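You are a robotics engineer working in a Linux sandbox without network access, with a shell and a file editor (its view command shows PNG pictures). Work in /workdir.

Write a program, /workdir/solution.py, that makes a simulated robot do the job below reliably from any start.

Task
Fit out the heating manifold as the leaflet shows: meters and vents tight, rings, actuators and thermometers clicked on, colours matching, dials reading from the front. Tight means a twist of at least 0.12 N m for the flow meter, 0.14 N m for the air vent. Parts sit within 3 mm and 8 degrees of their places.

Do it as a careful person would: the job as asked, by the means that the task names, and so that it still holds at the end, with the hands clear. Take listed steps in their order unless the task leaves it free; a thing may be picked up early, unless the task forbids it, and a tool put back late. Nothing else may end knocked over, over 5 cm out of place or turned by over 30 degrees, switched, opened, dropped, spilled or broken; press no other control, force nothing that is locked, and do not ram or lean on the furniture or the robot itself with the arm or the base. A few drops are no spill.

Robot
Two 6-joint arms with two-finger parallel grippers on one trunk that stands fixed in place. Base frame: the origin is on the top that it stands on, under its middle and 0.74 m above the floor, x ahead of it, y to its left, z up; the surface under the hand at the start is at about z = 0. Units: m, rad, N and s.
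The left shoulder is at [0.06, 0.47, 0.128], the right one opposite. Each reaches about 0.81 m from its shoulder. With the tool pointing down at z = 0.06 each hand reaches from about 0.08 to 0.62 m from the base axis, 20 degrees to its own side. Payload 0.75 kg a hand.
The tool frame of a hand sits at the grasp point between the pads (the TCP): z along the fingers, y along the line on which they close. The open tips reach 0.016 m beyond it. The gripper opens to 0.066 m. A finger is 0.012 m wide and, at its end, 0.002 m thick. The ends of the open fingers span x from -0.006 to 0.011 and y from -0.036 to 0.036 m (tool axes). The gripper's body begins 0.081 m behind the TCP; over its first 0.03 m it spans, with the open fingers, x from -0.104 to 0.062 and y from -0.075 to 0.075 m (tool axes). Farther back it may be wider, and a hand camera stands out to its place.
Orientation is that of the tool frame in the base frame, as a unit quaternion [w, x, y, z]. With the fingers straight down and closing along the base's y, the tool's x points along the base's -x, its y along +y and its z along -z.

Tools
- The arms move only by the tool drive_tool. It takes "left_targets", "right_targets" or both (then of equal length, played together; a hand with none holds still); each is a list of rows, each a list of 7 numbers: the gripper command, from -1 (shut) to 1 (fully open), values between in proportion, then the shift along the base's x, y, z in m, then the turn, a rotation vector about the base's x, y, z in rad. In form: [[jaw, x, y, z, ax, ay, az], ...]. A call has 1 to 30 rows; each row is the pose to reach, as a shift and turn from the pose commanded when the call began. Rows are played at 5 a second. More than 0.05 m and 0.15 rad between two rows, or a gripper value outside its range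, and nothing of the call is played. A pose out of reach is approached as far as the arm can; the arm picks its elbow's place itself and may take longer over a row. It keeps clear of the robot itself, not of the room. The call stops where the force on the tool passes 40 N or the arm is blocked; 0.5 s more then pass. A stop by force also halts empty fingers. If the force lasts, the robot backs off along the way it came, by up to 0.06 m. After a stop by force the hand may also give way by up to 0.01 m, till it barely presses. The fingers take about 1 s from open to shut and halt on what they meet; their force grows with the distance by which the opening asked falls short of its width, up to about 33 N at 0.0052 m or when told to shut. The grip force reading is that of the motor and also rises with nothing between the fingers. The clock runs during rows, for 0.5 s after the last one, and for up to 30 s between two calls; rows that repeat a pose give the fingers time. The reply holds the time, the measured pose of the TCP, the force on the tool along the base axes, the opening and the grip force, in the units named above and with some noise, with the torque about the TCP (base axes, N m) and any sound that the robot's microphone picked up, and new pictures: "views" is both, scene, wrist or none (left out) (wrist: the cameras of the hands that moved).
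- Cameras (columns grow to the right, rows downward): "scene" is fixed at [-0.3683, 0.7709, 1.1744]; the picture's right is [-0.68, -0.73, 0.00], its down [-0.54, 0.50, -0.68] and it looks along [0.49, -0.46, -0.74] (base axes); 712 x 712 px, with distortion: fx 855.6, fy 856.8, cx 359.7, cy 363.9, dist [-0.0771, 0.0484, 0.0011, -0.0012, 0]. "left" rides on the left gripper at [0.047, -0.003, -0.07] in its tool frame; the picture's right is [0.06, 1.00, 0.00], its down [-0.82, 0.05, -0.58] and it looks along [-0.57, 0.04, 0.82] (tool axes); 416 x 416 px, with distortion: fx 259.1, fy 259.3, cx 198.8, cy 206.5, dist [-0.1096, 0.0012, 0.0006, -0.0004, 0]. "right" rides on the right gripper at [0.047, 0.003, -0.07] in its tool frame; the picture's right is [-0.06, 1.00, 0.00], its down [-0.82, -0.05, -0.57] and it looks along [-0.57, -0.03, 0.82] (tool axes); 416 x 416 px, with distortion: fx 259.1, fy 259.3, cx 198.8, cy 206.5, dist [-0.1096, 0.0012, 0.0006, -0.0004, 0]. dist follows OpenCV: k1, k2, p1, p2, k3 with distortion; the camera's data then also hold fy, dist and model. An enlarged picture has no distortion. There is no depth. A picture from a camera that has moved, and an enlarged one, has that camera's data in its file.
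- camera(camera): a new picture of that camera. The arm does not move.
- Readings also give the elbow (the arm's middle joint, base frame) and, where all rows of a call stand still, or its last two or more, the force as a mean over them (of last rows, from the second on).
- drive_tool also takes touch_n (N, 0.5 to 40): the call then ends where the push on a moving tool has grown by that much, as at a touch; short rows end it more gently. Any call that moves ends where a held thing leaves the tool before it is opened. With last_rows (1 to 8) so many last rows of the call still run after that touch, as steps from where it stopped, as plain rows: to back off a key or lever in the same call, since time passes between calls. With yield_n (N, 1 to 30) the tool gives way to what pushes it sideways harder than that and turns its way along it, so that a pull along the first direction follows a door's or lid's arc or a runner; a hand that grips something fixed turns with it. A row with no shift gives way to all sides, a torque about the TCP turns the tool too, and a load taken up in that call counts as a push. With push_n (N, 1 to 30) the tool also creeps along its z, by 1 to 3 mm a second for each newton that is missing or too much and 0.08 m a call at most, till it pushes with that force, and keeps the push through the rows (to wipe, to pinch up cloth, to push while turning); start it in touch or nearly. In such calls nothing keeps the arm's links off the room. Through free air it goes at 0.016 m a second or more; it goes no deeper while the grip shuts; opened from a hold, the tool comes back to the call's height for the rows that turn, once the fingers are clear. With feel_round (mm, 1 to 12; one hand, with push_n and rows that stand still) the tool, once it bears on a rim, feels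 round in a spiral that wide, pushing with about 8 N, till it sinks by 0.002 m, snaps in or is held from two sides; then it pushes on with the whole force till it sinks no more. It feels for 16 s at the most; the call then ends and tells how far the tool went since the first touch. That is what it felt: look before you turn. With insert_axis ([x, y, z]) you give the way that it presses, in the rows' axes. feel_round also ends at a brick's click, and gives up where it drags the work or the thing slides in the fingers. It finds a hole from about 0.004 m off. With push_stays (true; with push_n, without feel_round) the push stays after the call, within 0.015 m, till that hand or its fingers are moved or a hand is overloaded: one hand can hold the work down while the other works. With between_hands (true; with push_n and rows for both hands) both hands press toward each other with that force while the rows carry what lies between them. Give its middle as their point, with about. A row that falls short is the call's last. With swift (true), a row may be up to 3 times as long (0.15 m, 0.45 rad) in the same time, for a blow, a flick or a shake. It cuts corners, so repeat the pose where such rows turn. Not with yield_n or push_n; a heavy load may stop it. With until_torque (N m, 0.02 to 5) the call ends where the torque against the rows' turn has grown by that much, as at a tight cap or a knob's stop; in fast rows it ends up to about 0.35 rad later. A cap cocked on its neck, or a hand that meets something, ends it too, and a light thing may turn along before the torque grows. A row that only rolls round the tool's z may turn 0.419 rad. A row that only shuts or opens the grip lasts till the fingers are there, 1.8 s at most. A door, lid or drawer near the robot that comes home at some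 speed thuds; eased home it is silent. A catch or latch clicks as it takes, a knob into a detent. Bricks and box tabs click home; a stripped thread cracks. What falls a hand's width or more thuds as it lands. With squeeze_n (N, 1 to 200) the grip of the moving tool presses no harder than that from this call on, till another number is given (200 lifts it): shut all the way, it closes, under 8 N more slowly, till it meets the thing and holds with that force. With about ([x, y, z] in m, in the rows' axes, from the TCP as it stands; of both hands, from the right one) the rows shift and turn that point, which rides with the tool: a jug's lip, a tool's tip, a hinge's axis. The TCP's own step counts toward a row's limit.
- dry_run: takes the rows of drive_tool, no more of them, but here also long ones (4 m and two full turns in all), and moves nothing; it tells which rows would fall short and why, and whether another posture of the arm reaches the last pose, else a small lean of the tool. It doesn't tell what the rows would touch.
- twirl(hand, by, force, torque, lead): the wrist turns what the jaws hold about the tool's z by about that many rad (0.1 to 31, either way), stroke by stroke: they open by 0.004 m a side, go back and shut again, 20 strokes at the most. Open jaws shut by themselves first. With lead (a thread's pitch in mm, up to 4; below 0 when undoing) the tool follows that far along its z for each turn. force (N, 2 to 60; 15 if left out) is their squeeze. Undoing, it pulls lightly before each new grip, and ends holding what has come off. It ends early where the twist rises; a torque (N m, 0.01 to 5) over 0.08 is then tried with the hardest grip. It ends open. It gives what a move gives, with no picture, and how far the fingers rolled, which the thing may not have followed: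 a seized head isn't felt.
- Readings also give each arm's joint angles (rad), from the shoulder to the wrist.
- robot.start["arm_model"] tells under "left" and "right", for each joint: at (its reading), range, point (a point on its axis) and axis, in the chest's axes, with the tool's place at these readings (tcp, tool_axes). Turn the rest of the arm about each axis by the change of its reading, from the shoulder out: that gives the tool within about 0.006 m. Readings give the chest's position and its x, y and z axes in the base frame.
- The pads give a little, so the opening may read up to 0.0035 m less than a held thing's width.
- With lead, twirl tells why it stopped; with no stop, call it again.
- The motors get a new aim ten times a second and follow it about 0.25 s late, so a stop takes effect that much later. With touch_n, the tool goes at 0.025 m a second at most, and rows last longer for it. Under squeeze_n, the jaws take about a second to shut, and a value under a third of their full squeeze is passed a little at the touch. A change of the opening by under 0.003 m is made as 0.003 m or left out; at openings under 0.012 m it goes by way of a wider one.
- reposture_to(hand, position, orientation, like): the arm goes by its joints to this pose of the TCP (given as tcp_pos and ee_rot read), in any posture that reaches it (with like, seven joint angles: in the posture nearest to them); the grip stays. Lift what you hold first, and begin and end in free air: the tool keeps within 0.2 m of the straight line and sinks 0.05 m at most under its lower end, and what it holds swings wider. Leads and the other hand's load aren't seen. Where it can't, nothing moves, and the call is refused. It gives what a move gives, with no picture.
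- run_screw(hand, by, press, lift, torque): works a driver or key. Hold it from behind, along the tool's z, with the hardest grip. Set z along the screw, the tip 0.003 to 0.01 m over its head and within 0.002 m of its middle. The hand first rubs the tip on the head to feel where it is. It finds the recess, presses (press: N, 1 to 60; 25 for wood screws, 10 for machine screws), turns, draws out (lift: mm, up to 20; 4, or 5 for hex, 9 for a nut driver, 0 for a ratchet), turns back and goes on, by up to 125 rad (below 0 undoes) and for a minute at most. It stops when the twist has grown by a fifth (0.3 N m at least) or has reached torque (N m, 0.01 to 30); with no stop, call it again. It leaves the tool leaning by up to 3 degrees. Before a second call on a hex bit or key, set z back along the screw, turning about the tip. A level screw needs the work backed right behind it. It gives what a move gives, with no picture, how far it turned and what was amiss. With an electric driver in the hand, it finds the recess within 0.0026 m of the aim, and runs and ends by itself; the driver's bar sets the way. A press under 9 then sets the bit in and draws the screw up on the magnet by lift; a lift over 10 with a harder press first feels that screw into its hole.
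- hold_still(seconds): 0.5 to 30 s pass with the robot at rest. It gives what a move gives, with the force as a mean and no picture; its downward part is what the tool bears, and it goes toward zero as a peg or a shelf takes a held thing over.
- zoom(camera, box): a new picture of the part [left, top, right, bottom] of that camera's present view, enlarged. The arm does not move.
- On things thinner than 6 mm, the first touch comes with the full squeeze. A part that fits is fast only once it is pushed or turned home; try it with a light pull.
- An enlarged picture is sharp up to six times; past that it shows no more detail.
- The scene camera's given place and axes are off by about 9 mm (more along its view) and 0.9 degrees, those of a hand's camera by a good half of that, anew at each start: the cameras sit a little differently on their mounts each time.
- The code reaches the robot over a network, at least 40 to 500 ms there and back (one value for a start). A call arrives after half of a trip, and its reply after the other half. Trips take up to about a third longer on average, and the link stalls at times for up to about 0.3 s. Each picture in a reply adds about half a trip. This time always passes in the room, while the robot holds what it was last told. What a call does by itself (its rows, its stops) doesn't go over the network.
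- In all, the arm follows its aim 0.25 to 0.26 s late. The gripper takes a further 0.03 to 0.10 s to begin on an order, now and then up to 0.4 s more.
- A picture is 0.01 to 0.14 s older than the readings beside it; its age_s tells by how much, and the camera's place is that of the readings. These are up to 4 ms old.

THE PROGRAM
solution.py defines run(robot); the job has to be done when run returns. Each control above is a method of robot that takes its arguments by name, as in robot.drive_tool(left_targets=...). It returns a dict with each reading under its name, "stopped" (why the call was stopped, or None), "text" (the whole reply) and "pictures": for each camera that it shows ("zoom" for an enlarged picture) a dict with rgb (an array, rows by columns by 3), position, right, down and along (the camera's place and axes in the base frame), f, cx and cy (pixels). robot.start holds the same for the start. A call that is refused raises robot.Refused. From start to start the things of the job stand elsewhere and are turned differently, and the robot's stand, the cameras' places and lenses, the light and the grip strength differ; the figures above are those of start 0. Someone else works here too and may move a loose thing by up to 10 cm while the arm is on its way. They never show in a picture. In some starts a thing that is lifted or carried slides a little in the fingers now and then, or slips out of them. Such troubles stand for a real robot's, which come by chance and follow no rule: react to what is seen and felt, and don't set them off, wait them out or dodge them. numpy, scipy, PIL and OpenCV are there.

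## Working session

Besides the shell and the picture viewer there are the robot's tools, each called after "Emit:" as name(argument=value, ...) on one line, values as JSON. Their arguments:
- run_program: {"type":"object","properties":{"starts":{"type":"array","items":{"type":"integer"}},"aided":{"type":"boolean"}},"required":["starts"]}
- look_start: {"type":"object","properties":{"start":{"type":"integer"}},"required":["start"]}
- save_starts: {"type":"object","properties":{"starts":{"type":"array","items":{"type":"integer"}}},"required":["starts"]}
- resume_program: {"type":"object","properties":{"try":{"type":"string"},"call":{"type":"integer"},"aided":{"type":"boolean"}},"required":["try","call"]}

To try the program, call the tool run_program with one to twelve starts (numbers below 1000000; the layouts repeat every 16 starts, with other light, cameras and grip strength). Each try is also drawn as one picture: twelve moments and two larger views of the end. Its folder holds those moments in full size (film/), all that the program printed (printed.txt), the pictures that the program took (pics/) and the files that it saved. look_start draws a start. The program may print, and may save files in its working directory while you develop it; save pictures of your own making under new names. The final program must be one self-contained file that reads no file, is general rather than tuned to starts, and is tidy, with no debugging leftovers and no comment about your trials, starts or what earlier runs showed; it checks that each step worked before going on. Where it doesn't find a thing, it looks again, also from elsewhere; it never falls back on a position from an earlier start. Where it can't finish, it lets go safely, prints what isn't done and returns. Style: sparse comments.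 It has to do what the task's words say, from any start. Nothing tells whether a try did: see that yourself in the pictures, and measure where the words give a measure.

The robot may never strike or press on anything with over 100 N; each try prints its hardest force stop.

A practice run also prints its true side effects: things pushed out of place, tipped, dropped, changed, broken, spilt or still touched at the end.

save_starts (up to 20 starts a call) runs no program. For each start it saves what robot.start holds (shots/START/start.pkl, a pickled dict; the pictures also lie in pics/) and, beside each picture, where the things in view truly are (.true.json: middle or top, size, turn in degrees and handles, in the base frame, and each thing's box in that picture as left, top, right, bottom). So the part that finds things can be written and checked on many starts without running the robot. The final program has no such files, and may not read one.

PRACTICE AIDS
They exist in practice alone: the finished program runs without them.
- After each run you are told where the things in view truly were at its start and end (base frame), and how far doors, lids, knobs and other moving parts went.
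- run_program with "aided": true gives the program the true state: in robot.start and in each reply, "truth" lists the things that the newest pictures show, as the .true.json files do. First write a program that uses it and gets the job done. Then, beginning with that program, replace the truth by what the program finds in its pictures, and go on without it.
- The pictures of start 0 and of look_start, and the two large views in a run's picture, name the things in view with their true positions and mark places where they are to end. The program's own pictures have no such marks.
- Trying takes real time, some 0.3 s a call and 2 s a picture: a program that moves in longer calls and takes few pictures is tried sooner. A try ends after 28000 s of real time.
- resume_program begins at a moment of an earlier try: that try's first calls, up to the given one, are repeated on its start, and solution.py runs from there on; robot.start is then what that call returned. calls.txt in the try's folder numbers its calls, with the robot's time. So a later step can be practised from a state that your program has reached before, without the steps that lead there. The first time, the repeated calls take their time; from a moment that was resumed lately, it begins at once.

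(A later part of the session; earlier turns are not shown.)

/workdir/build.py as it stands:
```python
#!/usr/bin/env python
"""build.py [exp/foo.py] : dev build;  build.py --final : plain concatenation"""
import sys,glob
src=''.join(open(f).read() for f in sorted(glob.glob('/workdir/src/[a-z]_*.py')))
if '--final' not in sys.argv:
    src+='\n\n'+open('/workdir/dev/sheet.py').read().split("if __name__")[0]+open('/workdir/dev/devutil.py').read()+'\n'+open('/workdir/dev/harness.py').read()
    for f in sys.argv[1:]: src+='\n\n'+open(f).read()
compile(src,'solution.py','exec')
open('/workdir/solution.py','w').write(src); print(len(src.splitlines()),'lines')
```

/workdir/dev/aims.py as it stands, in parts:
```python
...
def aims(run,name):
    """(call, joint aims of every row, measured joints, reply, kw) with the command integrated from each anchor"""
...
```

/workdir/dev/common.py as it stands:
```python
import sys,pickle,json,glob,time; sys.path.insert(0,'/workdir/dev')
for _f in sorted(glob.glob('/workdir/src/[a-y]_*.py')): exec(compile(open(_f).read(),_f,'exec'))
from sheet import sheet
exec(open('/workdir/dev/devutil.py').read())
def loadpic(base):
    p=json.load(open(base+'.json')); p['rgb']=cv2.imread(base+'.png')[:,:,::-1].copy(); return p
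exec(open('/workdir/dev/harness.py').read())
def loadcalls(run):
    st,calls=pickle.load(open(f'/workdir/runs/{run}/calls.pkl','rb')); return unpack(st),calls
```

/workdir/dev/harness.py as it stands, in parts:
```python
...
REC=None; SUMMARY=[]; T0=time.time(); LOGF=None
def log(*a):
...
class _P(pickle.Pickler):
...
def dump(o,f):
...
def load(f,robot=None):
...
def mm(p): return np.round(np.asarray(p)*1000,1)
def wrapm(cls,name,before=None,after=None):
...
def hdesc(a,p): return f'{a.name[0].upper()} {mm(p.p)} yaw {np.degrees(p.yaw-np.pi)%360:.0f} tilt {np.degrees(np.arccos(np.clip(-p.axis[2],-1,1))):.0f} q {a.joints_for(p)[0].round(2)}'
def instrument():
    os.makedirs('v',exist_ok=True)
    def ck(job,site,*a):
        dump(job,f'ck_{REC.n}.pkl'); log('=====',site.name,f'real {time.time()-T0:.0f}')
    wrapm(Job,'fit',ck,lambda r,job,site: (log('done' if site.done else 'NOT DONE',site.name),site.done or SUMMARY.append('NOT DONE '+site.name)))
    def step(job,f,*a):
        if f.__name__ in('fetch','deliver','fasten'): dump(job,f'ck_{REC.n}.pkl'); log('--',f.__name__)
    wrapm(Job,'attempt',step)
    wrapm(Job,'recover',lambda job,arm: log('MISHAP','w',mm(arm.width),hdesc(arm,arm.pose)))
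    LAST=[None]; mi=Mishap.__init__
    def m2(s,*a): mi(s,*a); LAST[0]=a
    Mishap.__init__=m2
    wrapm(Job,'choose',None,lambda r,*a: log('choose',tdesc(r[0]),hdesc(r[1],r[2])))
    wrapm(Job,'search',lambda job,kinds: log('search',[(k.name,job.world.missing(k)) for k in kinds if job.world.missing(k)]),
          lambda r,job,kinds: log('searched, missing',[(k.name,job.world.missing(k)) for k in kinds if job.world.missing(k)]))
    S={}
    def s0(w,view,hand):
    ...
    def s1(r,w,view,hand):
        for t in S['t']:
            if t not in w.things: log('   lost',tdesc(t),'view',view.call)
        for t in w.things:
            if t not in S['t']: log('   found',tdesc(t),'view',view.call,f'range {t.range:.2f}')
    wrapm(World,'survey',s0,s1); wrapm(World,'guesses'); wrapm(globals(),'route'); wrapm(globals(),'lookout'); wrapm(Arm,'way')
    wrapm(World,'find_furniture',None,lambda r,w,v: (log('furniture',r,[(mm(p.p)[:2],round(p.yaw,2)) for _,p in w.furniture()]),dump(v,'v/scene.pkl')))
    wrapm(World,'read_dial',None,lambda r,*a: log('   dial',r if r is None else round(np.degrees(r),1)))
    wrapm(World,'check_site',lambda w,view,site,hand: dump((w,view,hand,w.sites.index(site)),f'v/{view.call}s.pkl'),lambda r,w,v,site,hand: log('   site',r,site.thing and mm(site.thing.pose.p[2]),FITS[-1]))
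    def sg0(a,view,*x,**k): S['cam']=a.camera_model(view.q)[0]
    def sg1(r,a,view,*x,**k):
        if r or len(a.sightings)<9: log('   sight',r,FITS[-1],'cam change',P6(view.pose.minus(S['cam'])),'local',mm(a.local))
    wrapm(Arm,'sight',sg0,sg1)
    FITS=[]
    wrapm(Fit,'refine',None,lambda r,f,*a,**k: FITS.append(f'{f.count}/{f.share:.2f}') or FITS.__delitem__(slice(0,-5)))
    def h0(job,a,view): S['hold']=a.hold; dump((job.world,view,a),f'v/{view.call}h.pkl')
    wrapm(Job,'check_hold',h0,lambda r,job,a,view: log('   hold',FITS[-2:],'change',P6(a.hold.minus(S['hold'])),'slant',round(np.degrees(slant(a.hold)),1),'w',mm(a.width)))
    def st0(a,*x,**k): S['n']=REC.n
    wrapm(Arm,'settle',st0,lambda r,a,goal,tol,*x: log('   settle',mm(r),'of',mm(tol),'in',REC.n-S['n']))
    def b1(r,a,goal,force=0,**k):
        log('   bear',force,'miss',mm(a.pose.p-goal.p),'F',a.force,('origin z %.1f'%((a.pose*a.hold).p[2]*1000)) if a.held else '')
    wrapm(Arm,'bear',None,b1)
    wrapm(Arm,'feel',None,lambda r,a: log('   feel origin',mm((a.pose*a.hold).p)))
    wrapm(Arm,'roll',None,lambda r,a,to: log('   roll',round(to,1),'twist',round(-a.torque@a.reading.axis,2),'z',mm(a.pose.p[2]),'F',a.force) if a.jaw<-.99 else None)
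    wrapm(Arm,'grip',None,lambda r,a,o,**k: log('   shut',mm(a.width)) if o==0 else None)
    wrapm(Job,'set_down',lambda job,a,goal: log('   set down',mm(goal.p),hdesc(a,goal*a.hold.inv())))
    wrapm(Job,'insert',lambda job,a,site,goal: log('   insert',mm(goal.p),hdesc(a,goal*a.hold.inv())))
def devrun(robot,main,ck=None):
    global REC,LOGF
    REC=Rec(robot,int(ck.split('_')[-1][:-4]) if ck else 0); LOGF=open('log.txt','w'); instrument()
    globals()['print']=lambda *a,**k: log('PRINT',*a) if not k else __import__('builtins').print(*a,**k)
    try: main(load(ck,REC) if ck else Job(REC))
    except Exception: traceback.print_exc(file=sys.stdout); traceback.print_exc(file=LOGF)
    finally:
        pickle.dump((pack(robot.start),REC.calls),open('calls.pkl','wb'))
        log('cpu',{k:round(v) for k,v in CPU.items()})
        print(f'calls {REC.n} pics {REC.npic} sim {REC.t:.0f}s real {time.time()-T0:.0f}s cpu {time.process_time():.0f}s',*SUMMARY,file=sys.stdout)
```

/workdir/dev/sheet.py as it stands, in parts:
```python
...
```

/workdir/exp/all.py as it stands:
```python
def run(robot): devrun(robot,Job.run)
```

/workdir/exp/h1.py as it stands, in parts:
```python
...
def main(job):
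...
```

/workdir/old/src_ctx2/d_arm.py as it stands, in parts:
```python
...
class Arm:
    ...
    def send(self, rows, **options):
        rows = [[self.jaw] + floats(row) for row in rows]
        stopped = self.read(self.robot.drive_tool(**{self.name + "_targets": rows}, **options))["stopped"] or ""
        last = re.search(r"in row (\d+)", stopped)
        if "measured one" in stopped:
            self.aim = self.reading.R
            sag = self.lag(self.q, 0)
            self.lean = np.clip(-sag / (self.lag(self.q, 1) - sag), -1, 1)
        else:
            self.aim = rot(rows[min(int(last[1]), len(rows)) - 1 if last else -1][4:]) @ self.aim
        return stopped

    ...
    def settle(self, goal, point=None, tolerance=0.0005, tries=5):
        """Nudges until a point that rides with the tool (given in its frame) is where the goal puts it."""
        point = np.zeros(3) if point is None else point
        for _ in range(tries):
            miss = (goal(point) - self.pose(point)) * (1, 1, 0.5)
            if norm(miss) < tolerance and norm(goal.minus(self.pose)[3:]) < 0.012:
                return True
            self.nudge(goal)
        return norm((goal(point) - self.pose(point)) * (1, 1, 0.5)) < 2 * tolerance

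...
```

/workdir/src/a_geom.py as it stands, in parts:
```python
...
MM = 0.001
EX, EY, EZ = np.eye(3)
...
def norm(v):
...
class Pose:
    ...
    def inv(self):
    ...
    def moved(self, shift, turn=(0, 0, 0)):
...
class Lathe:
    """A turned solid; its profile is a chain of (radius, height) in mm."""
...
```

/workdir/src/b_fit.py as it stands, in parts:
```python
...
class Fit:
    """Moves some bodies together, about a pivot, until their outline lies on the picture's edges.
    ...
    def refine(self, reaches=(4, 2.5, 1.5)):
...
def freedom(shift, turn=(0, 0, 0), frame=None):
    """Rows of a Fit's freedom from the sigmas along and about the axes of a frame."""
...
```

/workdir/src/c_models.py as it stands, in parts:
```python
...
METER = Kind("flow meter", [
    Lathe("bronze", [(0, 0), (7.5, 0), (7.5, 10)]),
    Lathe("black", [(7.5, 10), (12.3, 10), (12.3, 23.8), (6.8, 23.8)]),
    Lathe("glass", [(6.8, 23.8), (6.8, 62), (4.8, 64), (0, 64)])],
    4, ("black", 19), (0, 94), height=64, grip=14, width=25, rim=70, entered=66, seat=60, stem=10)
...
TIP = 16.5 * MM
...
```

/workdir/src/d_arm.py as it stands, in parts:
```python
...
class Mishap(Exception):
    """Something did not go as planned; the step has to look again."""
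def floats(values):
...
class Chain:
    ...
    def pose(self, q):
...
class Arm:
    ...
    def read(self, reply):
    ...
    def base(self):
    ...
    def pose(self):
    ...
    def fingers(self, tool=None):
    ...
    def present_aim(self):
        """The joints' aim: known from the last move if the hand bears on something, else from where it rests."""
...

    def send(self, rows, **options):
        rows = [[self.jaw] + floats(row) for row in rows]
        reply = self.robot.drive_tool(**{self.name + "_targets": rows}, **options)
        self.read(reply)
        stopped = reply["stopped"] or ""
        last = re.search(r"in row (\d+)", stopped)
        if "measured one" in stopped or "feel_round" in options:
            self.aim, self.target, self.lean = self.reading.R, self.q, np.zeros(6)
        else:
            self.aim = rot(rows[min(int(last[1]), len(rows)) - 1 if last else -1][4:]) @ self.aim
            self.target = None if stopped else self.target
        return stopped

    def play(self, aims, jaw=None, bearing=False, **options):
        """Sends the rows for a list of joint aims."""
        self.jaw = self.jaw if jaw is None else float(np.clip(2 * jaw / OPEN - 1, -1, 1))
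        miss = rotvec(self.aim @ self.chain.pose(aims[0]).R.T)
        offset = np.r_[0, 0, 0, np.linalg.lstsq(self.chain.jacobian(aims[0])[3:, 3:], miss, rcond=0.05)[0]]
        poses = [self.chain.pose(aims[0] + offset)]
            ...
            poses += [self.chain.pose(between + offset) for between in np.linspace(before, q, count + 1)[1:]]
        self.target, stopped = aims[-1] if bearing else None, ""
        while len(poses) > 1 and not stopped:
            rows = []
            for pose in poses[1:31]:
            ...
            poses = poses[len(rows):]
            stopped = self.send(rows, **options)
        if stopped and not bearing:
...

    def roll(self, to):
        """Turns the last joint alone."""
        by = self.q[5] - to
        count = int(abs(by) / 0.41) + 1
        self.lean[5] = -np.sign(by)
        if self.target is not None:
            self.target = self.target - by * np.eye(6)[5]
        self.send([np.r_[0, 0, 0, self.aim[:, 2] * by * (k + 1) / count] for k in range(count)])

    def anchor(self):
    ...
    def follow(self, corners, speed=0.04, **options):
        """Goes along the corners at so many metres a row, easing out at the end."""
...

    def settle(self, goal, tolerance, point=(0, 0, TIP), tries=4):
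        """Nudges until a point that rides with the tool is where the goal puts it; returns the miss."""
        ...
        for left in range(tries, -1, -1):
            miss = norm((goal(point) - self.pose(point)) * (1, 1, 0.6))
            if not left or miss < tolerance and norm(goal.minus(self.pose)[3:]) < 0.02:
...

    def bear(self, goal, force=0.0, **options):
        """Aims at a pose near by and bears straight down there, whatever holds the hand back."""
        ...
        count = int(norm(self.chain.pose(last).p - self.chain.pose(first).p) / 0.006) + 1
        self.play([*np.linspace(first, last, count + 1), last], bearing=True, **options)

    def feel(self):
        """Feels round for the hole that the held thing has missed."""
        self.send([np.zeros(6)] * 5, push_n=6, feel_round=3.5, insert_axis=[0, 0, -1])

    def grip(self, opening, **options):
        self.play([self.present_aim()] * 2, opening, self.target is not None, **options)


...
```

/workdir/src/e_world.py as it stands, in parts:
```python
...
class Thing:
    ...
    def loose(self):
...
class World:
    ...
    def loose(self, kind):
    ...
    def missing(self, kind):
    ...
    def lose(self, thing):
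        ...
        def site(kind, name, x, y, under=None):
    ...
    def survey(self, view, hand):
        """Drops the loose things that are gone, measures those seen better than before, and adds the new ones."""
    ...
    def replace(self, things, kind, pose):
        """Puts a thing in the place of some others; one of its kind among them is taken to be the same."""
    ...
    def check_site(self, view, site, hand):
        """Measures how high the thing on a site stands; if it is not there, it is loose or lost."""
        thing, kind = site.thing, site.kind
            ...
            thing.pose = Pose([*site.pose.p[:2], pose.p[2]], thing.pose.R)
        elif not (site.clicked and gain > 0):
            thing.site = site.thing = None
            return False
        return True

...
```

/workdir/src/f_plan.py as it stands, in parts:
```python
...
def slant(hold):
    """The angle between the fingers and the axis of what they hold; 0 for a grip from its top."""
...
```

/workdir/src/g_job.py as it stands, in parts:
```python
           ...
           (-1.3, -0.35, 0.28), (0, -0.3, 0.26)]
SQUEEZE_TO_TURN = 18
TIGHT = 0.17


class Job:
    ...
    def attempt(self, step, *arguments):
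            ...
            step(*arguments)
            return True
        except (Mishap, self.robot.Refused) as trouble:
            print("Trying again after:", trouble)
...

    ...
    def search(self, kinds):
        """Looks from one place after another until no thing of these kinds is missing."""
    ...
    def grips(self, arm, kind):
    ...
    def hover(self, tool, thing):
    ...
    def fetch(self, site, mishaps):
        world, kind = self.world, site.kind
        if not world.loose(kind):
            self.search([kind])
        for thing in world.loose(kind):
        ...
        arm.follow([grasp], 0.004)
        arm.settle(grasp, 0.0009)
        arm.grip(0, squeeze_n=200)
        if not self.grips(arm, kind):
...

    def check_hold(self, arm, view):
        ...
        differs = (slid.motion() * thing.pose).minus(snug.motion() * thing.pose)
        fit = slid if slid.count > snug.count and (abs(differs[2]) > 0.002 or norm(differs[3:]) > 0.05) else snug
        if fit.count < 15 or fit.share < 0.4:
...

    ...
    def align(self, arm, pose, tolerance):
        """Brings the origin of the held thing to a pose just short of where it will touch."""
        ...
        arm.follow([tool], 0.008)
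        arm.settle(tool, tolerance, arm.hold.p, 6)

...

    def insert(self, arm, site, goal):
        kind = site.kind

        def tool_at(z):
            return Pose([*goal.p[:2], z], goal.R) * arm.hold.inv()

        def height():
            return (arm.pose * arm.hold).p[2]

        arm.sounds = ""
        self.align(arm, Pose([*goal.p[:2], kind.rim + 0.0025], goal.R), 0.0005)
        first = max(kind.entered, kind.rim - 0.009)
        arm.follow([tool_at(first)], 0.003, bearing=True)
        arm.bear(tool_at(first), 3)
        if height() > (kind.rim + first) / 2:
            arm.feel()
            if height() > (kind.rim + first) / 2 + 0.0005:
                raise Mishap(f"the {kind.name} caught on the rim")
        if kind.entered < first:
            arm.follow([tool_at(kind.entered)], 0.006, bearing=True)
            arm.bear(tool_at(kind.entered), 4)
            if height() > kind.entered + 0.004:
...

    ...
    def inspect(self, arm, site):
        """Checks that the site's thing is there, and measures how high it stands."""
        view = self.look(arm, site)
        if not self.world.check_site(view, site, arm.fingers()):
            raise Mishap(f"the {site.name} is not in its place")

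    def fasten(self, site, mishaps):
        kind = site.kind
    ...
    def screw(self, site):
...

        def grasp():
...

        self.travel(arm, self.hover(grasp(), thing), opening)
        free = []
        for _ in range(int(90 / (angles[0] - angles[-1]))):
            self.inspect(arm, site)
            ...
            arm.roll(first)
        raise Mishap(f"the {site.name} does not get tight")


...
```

```bash
cd /workdir; python - <<'EOF'
import re
def sub(f,a,b):
    s=open(f).read(); assert s.count(a)==1,(f,a,s.count(a)); open(f,'w').write(s.replace(a,b))
d='src/d_arm.py'; g='src/g_job.py'; e='src/e_world.py'
sub(d,'''        if "measured one" in stopped or "feel_round" in options:''','''        if "measured one" in stopped:''')
sub(d,'''    def send(self, rows, **options):
        rows = [[self.jaw] + floats(row) for row in rows]
        reply = self.robot.drive_tool(**{self.name + "_targets": rows}, **options)
''','''    def send(self, rows, target):
        rows = [[self.jaw] + floats(row) for row in rows]
        reply = self.robot.drive_tool(**{self.name + "_targets": rows})
''')
sub(d,'''            self.target = None if stopped else self.target
        return stopped''','''            self.target = None if stopped else target
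        return stopped''')
sub(d,'''    def play(self, aims, jaw=None, bearing=False, **options):''','''    def play(self, aims, jaw=None, bearing=False):''')
sub(d,'''        self.target, stopped = aims[-1] if bearing else None, ""
''','''        stopped = ""
''')
sub(d,'''            stopped = self.send(rows, **options)''','''            stopped = self.send(rows, aims[-1] if bearing else None)''')
sub(d,'''    def roll(self, to):
        """Turns the last joint alone."""
        by = self.q[5] - to
        count = int(abs(by) / 0.41) + 1
        self.lean[5] = -np.sign(by)
        if self.target is not None:
            self.target = self.target - by * np.eye(6)[5]
        self.send([np.r_[0, 0, 0, self.aim[:, 2] * by * (k + 1) / count] for k in range(count)])
''','''    def roll(self, by):
        """Turns the last joint alone, clockwise as seen from the wrist; returns the twist that it meets."""
        count, sense = int(abs(by) / 0.415) + 1, np.sign(self.chain.axes[5] @ self.chain.tool.axis)
        rows = [np.r_[0, 0, 0, self.aim[:, 2] * by * (k + 1) / count] for k in range(count)]
        self.lean[5] = sense * np.sign(by)
        stopped = self.send(rows, self.present_aim() + sense * by * np.eye(6)[5])
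        if stopped:
            raise Mishap(stopped)
        return -self.torque @ self.reading.axis
''')
sub(d,'''    def settle(self, goal, tolerance, point=(0, 0, TIP), tries=4):''','''    def settle(self, goal, tolerance, point=(0, 0, TIP), tries=3):''')
sub(d,'''* (1, 1, 0.6))''','''* (1, 1, 0.5))''')
sub(d,'''    def bear(self, goal, force=0.0, **options):''','''    def bear(self, goal, force=0.0):''')
sub(d,'''last], bearing=True, **options)

    def feel(self):
        """Feels round for the hole that the held thing has missed."""
        self.send([np.zeros(6)] * 5, push_n=6, feel_round=3.5, insert_axis=[0, 0, -1])

    def grip(self, opening, **options):
        self.play([self.present_aim()] * 2, opening, self.target is not None, **options)
''','''last], bearing=True)

    def grip(self, opening):
        self.play([self.present_aim()] * 2, opening, self.target is not None)
''')
sub(g,'''SQUEEZE_TO_TURN = 18
TIGHT = 0.17
''','''TIGHT = 0.21
# Sideways offsets of the tries at a hole.
TRIES = np.array([(0, 0), (0, 0), (1, 0), (-1, 0), (0, 1), (0, -1)]) * 1.2 * MM
''')
sub(g,'''        if not world.loose(kind):
            self.search([kind])''','''        if world.missing(kind):
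            self.search([kind])''')
sub(g,'''        arm.settle(grasp, 0.0009)
        arm.grip(0, squeeze_n=200)''','''        arm.settle(grasp, 0.0011)
        arm.grip(0)''')
sub(g,'''        fit = slid if slid.count > snug.count and (abs(differs[2]) > 0.002 or norm(differs[3:]) > 0.05) else snug''',
'''        fit = slid if slid.count > 1.3 * snug.count and (abs(differs[2]) > 0.002 or norm(differs[3:]) > 0.05) else snug''')
sub(g,'''        arm.settle(tool, tolerance, arm.hold.p, 6)''','''        arm.settle(tool, tolerance, arm.hold.p)''')
s=open(g).read()
a=s.index('    def insert(self'); b=s.index('        if kind.entered < first:')
s=s[:a]+'''    def insert(self, arm, site, goal):
        kind = site.kind

        def tool_at(z):
            return Pose([*(goal.p[:2] + offset), z], goal.R) * arm.hold.inv()

        def height():
            return (arm.pose * arm.hold).p[2]

        arm.sounds, first = "", max(kind.entered, kind.rim - 0.009)
        for offset in TRIES:
            self.align(arm, tool_at(kind.rim + 0.003) * arm.hold, 0.0009)
            arm.follow([tool_at(first)], 0.003, bearing=True)
            arm.bear(tool_at(first), 3)
            if height() < (kind.rim + first) / 2:
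                break
            arm.bear(arm.pose)
            arm.follow([arm.pose.moved(EZ * 0.007)], 0.008)
        else:
            raise Mishap(f"the {kind.name} caught on the rim")
'''+s[b:]
a=s.index('        free = []\n'); b=s.index('        raise Mishap(f"the {site.name} does not get tight")')
s=s[:a]+'''        stroke, idle, twists = angles[0] - angles[-1], [0.12], [0.0]
        for _ in range(int(60 / stroke)):
            self.inspect(arm, site)
            arm.follow([grasp()], 0.012)
            arm.settle(grasp(), 0.0011)
            arm.grip(0)
            if not self.grips(arm, kind):
                raise Mishap(f"the fingers did not close on the {site.name}")
            arm.bear(arm.pose.moved(EZ * -0.001), 3)
            rolled = 0
            while rolled < stroke - 0.2 and twists[-1] < TIGHT:
                by = 0.12 if max(twists[-3:]) > 0.06 else 0.41
                reading = arm.roll(by)
                twists.append(reading - np.median(idle))
                idle += [reading] * bool(twists[-1] < 0.06)
                rolled += by
            arm.bear(arm.pose)
            arm.grip(opening)
            if twists[-1] >= TIGHT:
                arm.follow([self.hover(arm.pose, thing)], 0.012)
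                return self.inspect(arm, site)
            arm.roll(-rolled)
'''+s[b:]
open(g,'w').write(s)
sub(g,'''        if not self.world.check_site(view, site, arm.fingers()):
            raise''','''        if not self.world.check_site(view, site, arm.fingers()):
            self.world.lose(site.thing)
            self.world.survey(view, arm.fingers())
            raise''')
sub(e,'''        """Measures how high the thing on a site stands; if it is not there, it is loose or lost."""''','''        """Whether the site's thing is there; measures how high it stands."""''')
sub(e,'''        elif not (site.clicked and gain > 0):
            thing.site = site.thing = None
            return False
        return True''','''            return True
        return site.clicked and gain > 0''')
h='dev/harness.py'
sub(h,'''    wrapm(Arm,'feel',None,lambda r,a: log('   feel origin',mm((a.pose*a.hold).p)))
    wrapm(Arm,'roll',None,lambda r,a,to: log('   roll',round(to,1),'twist',round(-a.torque@a.reading.axis,2),'z',mm(a.pose.p[2]),'F',a.force) if a.jaw<-.99 else None)
    wrapm(Arm,'grip',None,lambda r,a,o,**k: log('   shut',mm(a.width)) if o==0 else None)''',
'''    TW=[]
    wrapm(Arm,'roll',None,lambda r,a,by: TW.append(('%d' if by>.2 else '(%d)')%round(r*100)) if by>0 else None)
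    def g1(r,a,o):
        if o==0: log('   shut',mm(a.width))
        elif TW: log('   twists',*TW,'z',mm(a.pose.p[2])); TW.clear()
    wrapm(Arm,'grip',None,g1)''')
sub(h,'''lambda job,a,goal: log('   set down',''','''lambda job,a,goal: log('   set down',''')
sub(h,'''    def h0(job,a,view): S['hold']=a.hold; dump((job.world,view,a),f'v/{view.call}h.pkl')''','''    def h0(job,a,view): S['hold']=a.hold; dump((job.world,view,a),f'v/{view.call}h.pkl')''')
EOF
grep -n "options" src/d_arm.py src/g_job.py | head -20; cat dev/devutil.py | head -40
```

```text
src/d_arm.py:311:    def follow(self, corners, speed=0.04, **options):
src/d_arm.py:325:        self.play(aims, **options)
src/g_job.py:344:        options = []
src/g_job.py:348:            options.append((room.cost(arm, tool, kind.press) + 3 * abs(tilt) + (arm is not self.active), arm, tool))
src/g_job.py:349:        cost, arm, tool = cheapest(options)
import pickle, time
np.set_printoptions(suppress=True,linewidth=170,precision=3)
U=np.array([1e3,1e3,1e3,57.3,57.3,57.3])
def drawfit(f,scale=2,im=None):
    v=f.view
    if im is None: im=cv2.resize(v.rgb,None,fx=scale,fy=scale,interpolation=cv2.INTER_CUBIC)
    if not hasattr(f,'edges'): return im
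    for p,h in zip(v.project(f.motion()(f.edges.rest)),f.hits):
        cv2.circle(im,tuple(np.round(((p+0.5)*scale-0.5)*16).astype(int).tolist()),14,(0,255,0) if h else (255,0,255),-1,cv2.LINE_AA,4)
    return im
def darkmask(v): v.blocked=ndimage.binary_dilation(ndimage.binary_opening(v.rgb.max(2)<55,iterations=5),iterations=3)
def readpose(st,h):
    q=st[h+'_ee_rot']; return Pose(st[h+'_tcp_pos'],Rotation.from_quat(list(q[1:])+[q[0]]).as_matrix())
```

```bash
cd /workdir; export OMP_NUM_THREADS=1 OPENBLAS_NUM_THREADS=1; python - <<'EOF'
s=open('src/d_arm.py').read()
s=s.replace("def follow(self, corners, speed=0.04, **options):","def follow(self, corners, speed=0.04, jaw=None, bearing=False):").replace("self.play(aims, **options)","self.play(aims, jaw, bearing)")
open('src/d_arm.py','w').write(s)
EOF
cat > dev/h2.py <<'EOF'
exec(open('/workdir/dev/common.py').read())
D=[load(f) for f in sorted(glob.glob('/workdir/runs/021_*/v/*h.pkl'))]
D=[d for d in D if d[2].held.kind is METER]
def meter(g=6.8,b=12.3,t=23.8,lo=10,top=64):
    return [Lathe("bronze", [(0, 0), (7.5, 0), (7.5, lo)]),Lathe("black", [(7.5, lo), (b, lo), (b, t), (g, t)]),Lathe("glass", [(g, t), (g, top-2), (g-2, top), (0, top)])]
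def score(S):
    out=[]
    for w,view,arm in D:
        thing,tool=arm.held,arm.pose; P=tool*arm.hold
        bodies,pivot=[(S,P)]+w.bodies([thing])+arm.fingers(),tool(EZ*0.01)
        f=Fit(view,bodies,[0],pivot,freedom([0.0015,0.0015,0.0002],0,P.R),2.5).refine(); out.append(f.share)
    return np.round(out,2),round(np.mean(out),3)
for kw in [{},{'g':6.9},{'g':7.0},{'g':7.1},{'g':7.2},{'g':7,'b':12.5},{'g':7,'t':24},{'g':7,'t':24.3},{'g':7,'t':23.5},{'g':7,'lo':10.4},{'g':7,'lo':9.6},{'g':7,'b':12.5,'t':24}]:
    print(kw,*score(meter(**kw)))
EOF
python dev/h2.py
```

```text
{} [0.7  0.71 0.67 0.75 0.74 0.65 0.7  0.76] 0.708
{'g': 6.9} [0.83 0.8  0.81 0.81 0.83 0.77 0.76 0.86] 0.808
{'g': 7.0} [0.92 0.86 0.81 0.89 0.86 0.88 0.8  0.91] 0.865
{'g': 7.1} [0.87 0.87 0.86 0.89 0.87 0.84 0.83 0.93] 0.871
{'g': 7.2} [0.79 0.8  0.74 0.88 0.84 0.8  0.76 0.88] 0.812
{'g': 7, 'b': 12.5} [0.85 0.82 0.75 0.85 0.76 0.84 0.76 0.88] 0.815
{'g': 7, 't': 24} [0.91 0.84 0.82 0.87 0.84 0.88 0.81 0.91] 0.861
{'g': 7, 't': 24.3} [0.89 0.84 0.82 0.87 0.74 0.87 0.79 0.84] 0.832
{'g': 7, 't': 23.5} [0.89 0.85 0.83 0.88 0.86 0.85 0.79 0.93] 0.859
{'g': 7, 'lo': 10.4} [0.92 0.85 0.84 0.87 0.89 0.88 0.8  0.91] 0.871
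{'g': 7, 'lo': 9.6} [0.9  0.83 0.8  0.88 0.89 0.88 0.8  0.93] 0.862
{'g': 7, 'b': 12.5, 't': 24} [0.81 0.81 0.77 0.83 0.75 0.82 0.75 0.85] 0.799
```

```bash
cd /workdir; sed -i 's/(12.3, 23.8), (6.8, 23.8)\]/(12.3, 23.8), (7.05, 23.8)]/; s/\[(6.8, 23.8), (6.8, 62), (4.8, 64), (0, 64)\]/[(7.05, 23.8), (7.05, 62), (5, 64), (0, 64)]/' src/c_models.py; grep -n "7.05" src/c_models.py; ls shots/0/pics; python -c "
import json;d=json.load(open('shots/0/pics/000_left.true.json')) if __import__('os').path.exists('shots/0/pics/000_left.true.json') else None;print(str(d)[:900])"; cat dev/data.py | head -40
```

```text
81:    Lathe("black", [(7.5, 10), (12.3, 10), (12.3, 23.8), (7.05, 23.8)]),
82:    Lathe("glass", [(7.05, 23.8), (7.05, 62), (5, 64), (0, 64)])],
000_left.json
000_left.png
000_left.true.json
000_right.json
000_right.png
000_right.true.json
000_scene.json
000_scene.png
000_scene.true.json
{'time_s': 0.0, 'things': [{'name': 'lock collar', 'centre': [0.21, 0.491, 0.006], 'size': [0.025, 0.025, 0.012], 'yaw': 7.0, 'tilt': 0, 'foot_top_z': [0.0, 0.012], 'box': [276, -16, 298, 7]}, {'name': 'lock collar', 'centre': [0.506, 0.5, 0.006], 'size': [0.025, 0.025, 0.012], 'yaw': 38.0, 'tilt': 0, 'foot_top_z': [0.0, 0.012], 'box': [246, 183, 262, 197]}, {'name': 'lock collar', 'centre': [0.073, 0.188, 0.006], 'size': [0.025, 0.025, 0.012], 'yaw': 140.0, 'tilt': 0, 'foot_top_z': [0.0, 0.012]}, {'name': 'lock collar', 'centre': [0.163, 0.338, 0.006], 'size': [0.025, 0.025, 0.012], 'yaw': -123.0, 'tilt': 0, 'foot_top_z': [0.0, 0.012], 'box': [161, -67, 184, -45]}, {'name': 'flow meter', 'centre': [0.337, 0.561, 0.05], 'size': [0.025, 0.025, 0.064], 'yaw': -77.0, 'tilt': 0, 'foot_top_z': [0.018, 0.082], 'box': [310, 90, 341, 113]}, {'name': 'valve adapter ring', 'centre': [0.129,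 -0.108
exec(open('/workdir/dev/common.py').read())
NAME={k.name:k for k in KINDS}; NAME['valve adapter ring']=RING
def num(f): return int(re.findall(r'\d+',f)[-1])
def views(run,upto=1e9):
    for f in sorted(glob.glob(f'{run}/v/[0-9]*.pkl'),key=num):
        if f[-5].isdigit() and num(f)<=upto: yield load(f)
def truth(run):
    """true things in the run's world frame, and the views before anything is moved"""
    k=int(run.split('start')[1])%16; ck=sorted(glob.glob(f'{run}/ck_*.pkl'),key=num)[0]
    job=load(ck); w=job.world; w.solids=manifold_solids(); w.robot[0]=(TRUNK,Pose(np.mean([a.error[12:15] for a in job.arms],0)*(1,1,0))); V=[(v,h) for _,v,h in views(run,num(ck))]
    if os.path.exists(f'{run}/truth.pkl'): return job,load(f'{run}/truth.pkl'),V
    T={}
    for f in glob.glob(f'/workdir/shots/{k}/pics/*.true.json'):
        for t in json.load(open(f))['things']:
            if t['name'] not in('air vent','flow meter') and 'therm' not in t['name']: T[(t['name'],tuple(t['centre']))]=t
    out=[]
    for (n,c),t in T.items():
        kind=NAME[n]; a=job.arms[0 if c[1]>0 else 1]; p=a.base()(c); p[2]=c[2]
        Rs=[np.eye(3)] if t['tilt']<30 else [rot(EZ*(np.radians(t['yaw'])+j*np.pi/2))@rot(EY*np.pi/2) for j in range(4)]
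        vs=sorted([(v,h) for v,h in V if in_view(v,p) and v.inside(v.project(p),25) and cast(h+w.furniture(),v.pose.p,unit(p-v.pose.p)[None])[0][0]>1],key=lambda x:norm(x[0].pose.p-p))[:3]
        best=(-1,Pose(p-Rs[0][:,2]*kind.height/2,Rs[0]))
        for R in Rs:
            pose=Pose(p-R[:,2]*kind.height/2,R); pose.p[2]=kind.resting(R)
            for v,h in vs:
                f=Fit(v,[(kind.solids,pose)]+w.furniture()+h,[0],p,freedom([.006,.006,.0002],[0,0,.05*(len(Rs)>1)]),2.5).search((7,4),800).refine()
                q=f.motion()*pose; g=patch_around(v,w.furniture()+h,p,kind.radius+.006).gain((kind.solids,q))[1]
                s=f.count*f.share**2*(1+max(g,0))
                if s>best[0]: best=(s,q)
        th=Thing(kind,best[1]); th.vague=best[0]<15; out.append(th); print(tdesc(th),round(best[0]),mm(th.middle-p))
    for kind,slot in zip([THERMOMETERS["blue"], THERMOMETERS["red"], VENT, VENT] + [METER] * 4,SLOTS):
        th=Thing(kind,w.tray*Pose(slot+EZ*(TRAY_TOP-kind.stem))); th.vague=False; out.append(th)
    dump(out,f'{run}/truth.pkl')
    return job,out,V
RUNS=sorted(glob.glob('/workdir/runs/019*')+glob.glob('/workdir/runs/020*'))
if __name__=='__main__' and sys.argv[0].endswith('data.py'):
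    for r in RUNS: print(r,len(truth(r)[1]))
```

```bash
cd /workdir; python - <<'EOF'
def sub(f,a,b):
    s=open(f).read(); assert s.count(a)==1,(f,a,s.count(a)); open(f,'w').write(s.replace(a,b))
h='dev/harness.py'
sub(h,'''def instrument():
''','''def tru(thing,arm=None):
    T=REC.truth; T=T.get('things') if isinstance(T,dict) else T
    arm=arm or JOB[0].active
    if not T or arm is None: return ''
    key=thing.kind.name.split()[-1]; c=[(arm.base()(t['centre'])-thing.middle,t) for t in T if key in t['name'] and 'centre' in t]
    if not c: return ''
    d,t=min(c,key=lambda x:norm(x[0]))
    return f"TRUE{mm(d)} tilt {t.get('tilt')} z {t['centre'][2]}" if norm(d)<0.3 else ''
JOB=[None]
def instrument():
''')
sub(h,'''log('   site',r,site.thing and mm(site.thing.pose.p[2]),FITS[-1]))''','''log('   site',r,site.thing and mm(site.thing.pose.p[2]),FITS[-1],tru(site.thing)))''')
sub(h,''''slant',round(np.degrees(slant(a.hold)),1),'w',mm(a.width)))''',''''slant',round(np.degrees(slant(a.hold)),1),'w',mm(a.width),tru(a.held,a)))''')
sub(h,'''    try: main(load(ck,REC) if ck else Job(REC))''','''    try:
        JOB[0]=load(ck,REC) if ck else Job(REC); main(JOB[0])''')
sub(h,'''        if r or len(a.sightings)<9: log(''','''        if not r or len(a.sightings)<9 or norm(view.pose.p-S['cam'].p)>0.001: log(''')
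sub(h,'''    wrapm(Job,'recover',lambda job,arm: log('MISHAP','w',mm(arm.width),hdesc(arm,arm.pose)))''','''    wrapm(Job,'recover',lambda job,arm: (log('MISHAP','w',mm(arm.width),hdesc(arm,arm.pose)),COUNT.append(1)))''')
sub(h,'''JOB=[None]
''','''JOB=[None]; COUNT=[]
''')
sub(h,'''cpu {time.process_time():.0f}s',''','''cpu {time.process_time():.0f}s mishaps {len(COUNT)}',''')
EOF
grep -n "MISHAP" dev/harness.py; python build.py exp/all.py
```

```text
94:    wrapm(Job,'recover',lambda job,arm: (log('MISHAP','w',mm(arm.width),hdesc(arm,arm.pose)),COUNT.append(1)))
2116 lines
```

Emit:
run_program(starts=[0,11,3,6], aided=true)

```text
start 0: the program ran to its end; ended at 2221 s after 1287 calls; force stops 0; side effects: none; picture: runs/025_start0/film.png
truly, at the start (base frame, m): lock collar middle [0.21, 0.491, 0.006], turned 7.0 degrees; lock collar middle [0.506, 0.5, 0.006], turned 38.0 degrees; lock collar middle [0.073, 0.188, 0.006], turned 140.0 degrees; lock collar middle [0.163, 0.338, 0.006], turned -123.0 degrees; flow meter middle [0.337, 0.561, 0.05], turned -77.0 degrees; valve adapter ring middle [0.129, -0.108, 0.006], turned -89.0 degrees; yellow actuator middle [0.168, -0.322, 0.021], turned -29.0 degrees; flow meter middle [0.349, 0.509, 0.05], turned -77.0 degrees; valve adapter ring middle [0.177, -0.246, 0.006], turned -111.0 degrees; green actuator middle [0.405, -0.174, 0.026], turned -85.0 degrees; flow meter middle [0.36, 0.457, 0.05], turned -77.0 degrees; valve adapter ring middle [0.328, -0.179, 0.006], turned -124.0 degrees; orange actuator middle [0.446, -0.318, 0.026], turned -118.0 degrees; flow meter middle [0.372, 0.406, 0.05], turned -77.0 degrees; valve adapter ring middle [0.25, -0.255, 0.006], turned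 -63.0 degrees; purple actuator middle [0.47, -0.181, 0.026], turned -75.0 degrees
truly, at the end (base frame, m): lock collar middle [0.354, 0.093, 0.09], turned -129.0 degrees; lock collar middle [0.354, 0.148, 0.09], turned -52.0 degrees; lock collar middle [0.355, -0.017, 0.09], turned 66.0 degrees; lock collar middle [0.354, 0.038, 0.09], turned 162.0 degrees; flow meter middle [0.355, 0.148, 0.092], turned 177.0 degrees; yellow actuator middle [0.27, 0.147, 0.092], turned -31.0 degrees; flow meter middle [0.355, 0.093, 0.092], turned 102.0 degrees; green actuator middle [0.27, 0.092, 0.092], turned -86.0 degrees; flow meter middle [0.355, 0.038, 0.092], turned -164.0 degrees; orange actuator middle [0.27, 0.038, 0.092], turned -73.0 degrees; flow meter middle [0.355, -0.017, 0.092], turned 11.0 degrees; purple actuator middle [0.27, -0.017, 0.092], turned -44.0 degrees; air vent middle [0.27, -0.073, 0.089], turned -27.0 degrees; red thermometer middle [0.355, 0.205, 0.078], turned -90.0 degrees; air vent middle [0.355, -0.073, 0.089], turned 46.0 degrees; blue thermometer middle [0.27, 0.205, 0.078], turned -89.0 degrees
calls 1287 pics 315 sim 2221s real 2108s cpu 150s mishaps 6

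start 11: the program ran to its end; ended at 1580 s after 1168 calls; force stops 0; side effects: none; picture: runs/025_start11/film.png
truly, at the start (base frame, m): lock collar middle [0.162, 0.255, 0.006], turned 46.0 degrees; lock collar middle [0.604, 0.357, 0.006], turned 56.0 degrees; lock collar middle [0.468, 0.549, 0.006], turned -64.0 degrees; lock collar middle [0.16, -0.06, 0.006], turned 22.0 degrees; flow meter middle [0.376, 0.463, 0.05], turned -100.0 degrees; valve adapter ring middle [0.201, -0.214, 0.006], turned -104.0 degrees; yellow actuator middle [0.137, -0.253, 0.026], turned -80.0 degrees; flow meter middle [0.367, 0.411, 0.05], turned -100.0 degrees; valve adapter ring middle [0.241, -0.305, 0.006], turned -98.0 degrees; green actuator middle [0.425, -0.222, 0.021], turned 137.0 degrees; flow meter middle [0.358, 0.359, 0.05], turned -100.0 degrees; valve adapter ring middle [0.305, -0.208, 0.006], turned -75.0 degrees; orange actuator middle [0.269, -0.396, 0.026], turned -95.0 degrees; flow meter middle [0.349, 0.306, 0.05], turned -100.0 degrees; valve adapter ring middle [0.34, -0.286, 0.006], turned -90.0 degrees; purple actuator middle [0.4, -0.344, 0.026], turned -86.0 degrees
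truly, at the end (base frame, m): lock collar middle [0.356, -0.013, 0.09], turned -29.0 degrees; lock collar middle [0.354, 0.043, 0.09], turned -155.0 degrees; lock collar middle [0.355, 0.097, 0.09], turned -169.0 degrees; lock collar middle [0.356, -0.068, 0.09], turned 36.0 degrees; flow meter middle [0.355, 0.097, 0.092], turned 173.0 degrees; yellow actuator middle [0.27, 0.097, 0.092], turned -92.0 degrees; flow meter middle [0.355, 0.043, 0.092], turned -161.0 degrees; green actuator middle [0.27, 0.042, 0.092], turned -29.0 degrees; flow meter middle [0.355, -0.013, 0.092], turned 96.0 degrees; orange actuator middle [0.27, -0.013, 0.092], turned -65.0 degrees; flow meter middle [0.355, -0.068, 0.092], turned 164.0 degrees; purple actuator middle [0.27, -0.068, 0.092], turned -57.0 degrees; air vent middle [0.27, -0.123, 0.089], turned 155.0 degrees; red thermometer middle [0.355, 0.155, 0.078], turned -97.0 degrees; air vent middle [0.355, -0.123, 0.089], turned -112.0 degrees; blue thermometer middle [0.27, 0.155, 0.078], turned -90.0 degrees
calls 1168 pics 257 sim 1580s real 1658s cpu 132s mishaps 2

start 3: the program ran to its end; ended at 1602 s after 1110 calls; force stops 0; side effects: wr dial1 is still touched; picture: runs/025_start3/film.png
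truly, at the start (base frame, m): lock collar middle [0.449, 0.44, 0.006], turned 16.0 degrees; lock collar middle [0.188, 0.312, 0.006], turned -124.0 degrees; lock collar middle [0.364, 0.141, 0.006], turned 166.0 degrees; lock collar middle [0.23, 0.525, 0.006], turned 46.0 degrees; flow meter middle [0.335, 0.449, 0.05], turned -85.0 degrees; valve adapter ring middle [0.082, -0.102, 0.006], turned -140.0 degrees; yellow actuator middle [0.076, -0.321, 0.026], turned -108.0 degrees; flow meter middle [0.34, 0.396, 0.05], turned -85.0 degrees; valve adapter ring middle [0.188, -0.259, 0.006], turned -106.0 degrees; green actuator middle [0.353, -0.227, 0.026], turned -126.0 degrees; flow meter middle [0.345, 0.344, 0.05], turned -85.0 degrees; valve adapter ring middle [0.229, -0.202, 0.006], turned -97.0 degrees; flow meter middle [0.35, 0.291, 0.05], turned -85.0 degrees; valve adapter ring middle [0.155, -0.19, 0.006], turned -119.0 degrees; purple actuator middle [0.372, -0.301, 0.026], turned -75.0 degrees; air vent middle [0.276, 0.443, 0.047], turned -85.0 degrees
truly, at the end (base frame, m): lock collar middle [0.305, -0.012, 0.09], turned -120.0 degrees; lock collar middle [0.305, -0.068, 0.09], turned -123.0 degrees; lock collar middle [0.305, 0.097, 0.09], turned -149.0 degrees; lock collar middle [0.306, 0.043, 0.09], turned -89.0 degrees; flow meter middle [0.305, 0.097, 0.092], turned -174.0 degrees; yellow actuator middle [0.22, 0.097, 0.092], turned 88.0 degrees; flow meter middle [0.305, 0.043, 0.092], turned -169.0 degrees; green actuator middle [0.22, 0.042, 0.092], turned -111.0 degrees; flow meter middle [0.305, -0.012, 0.092], turned -158.0 degrees; orange actuator middle [0.22, -0.013, 0.092], turned -81.0 degrees; flow meter middle [0.305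, -0.068, 0.092], turned -116.0 degrees; purple actuator middle [0.22, -0.068, 0.092], turned -45.0 degrees; air vent middle [0.22, -0.123, 0.089], turned 41.0 degrees; red thermometer middle [0.305, 0.155, 0.078], turned -89.0 degrees; air vent middle [0.305, -0.123, 0.089], turned 11.0 degrees; blue thermometer middle [0.241, 0.67, 0.224], turned 24.0 degrees
calls 1110 pics 215 sim 1602s real 1680s cpu 110s mishaps 11 NOT DONE blue thermometer on the return bar

start 6: the program ran to its end; ended at 1728 s after 1131 calls; force stops 0; side effects: none; picture: runs/025_start6/film.png
truly, at the start (base frame, m): lock collar middle [0.413, 0.526, 0.006], turned 43.0 degrees; lock collar middle [0.431, 0.633, 0.006], turned 39.0 degrees; lock collar middle [0.12, 0.589, 0.006], turned -148.0 degrees; lock collar middle [0.164, 0.779, 0.006], turned 89.0 degrees; flow meter middle [0.268, 0.643, 0.05], turned -81.0 degrees; valve adapter ring middle [0.118, 0.016, 0.006], turned -108.0 degrees; yellow actuator middle [0.092, -0.162, 0.026], turned -122.0 degrees; flow meter middle [0.276, 0.59, 0.05], turned -81.0 degrees; valve adapter ring middle [0.171, -0.133, 0.006], turned 26.0 degrees; green actuator middle [0.441, -0.009, 0.026], turned -118.0 degrees; flow meter middle [0.283, 0.538, 0.05], turned -81.0 degrees; valve adapter ring middle [0.195, -0.029, 0.006], turned -93.0 degrees; orange actuator middle [0.199, -0.213, 0.021], turned 81.0 degrees; flow meter middle [0.291, 0.485, 0.05], turned -81.0 degrees; valve adapter ring middle [0.246, -0.085, 0.006], turned -76.0 degrees; purple actuator middle [0.402, -0.107, 0.026], turned -94.0 degrees
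truly, at the end (base frame, m): lock collar middle [0.304, 0.243, 0.09], turned -91.0 degrees; lock collar middle [0.304, 0.188, 0.09], turned 68.0 degrees; lock collar middle [0.305, 0.297, 0.09], turned -75.0 degrees; flow meter middle [0.305, 0.297, 0.092], turned 144.0 degrees; yellow actuator middle [0.22, 0.298, 0.092], turned 103.0 degrees; flow meter middle [0.305, 0.243, 0.092], turned 114.0 degrees; green actuator middle [0.22, 0.242, 0.092], turned 78.0 degrees; flow meter middle [0.305, 0.188, 0.092], turned 84.0 degrees; orange actuator middle [0.22, 0.188, 0.092], turned 15.0 degrees; purple actuator middle [0.22, 0.133, 0.092], turned 71.0 degrees; red thermometer middle [0.305, 0.355, 0.078], turned -90.0 degrees; air vent middle [0.305, 0.077, 0.089], turned -99.0 degrees; blue thermometer middle [0.22, 0.355, 0.078], turned -92.0 degrees; fittings holder middle [0.25, 0.559, 0.014], turned -82.0 degrees; enamel mug middle [0.58, 0.85, 0.04], turned -50.0 degrees
calls 1131 pics 221 sim 1728s real 1782s cpu 112s mishaps 0
```

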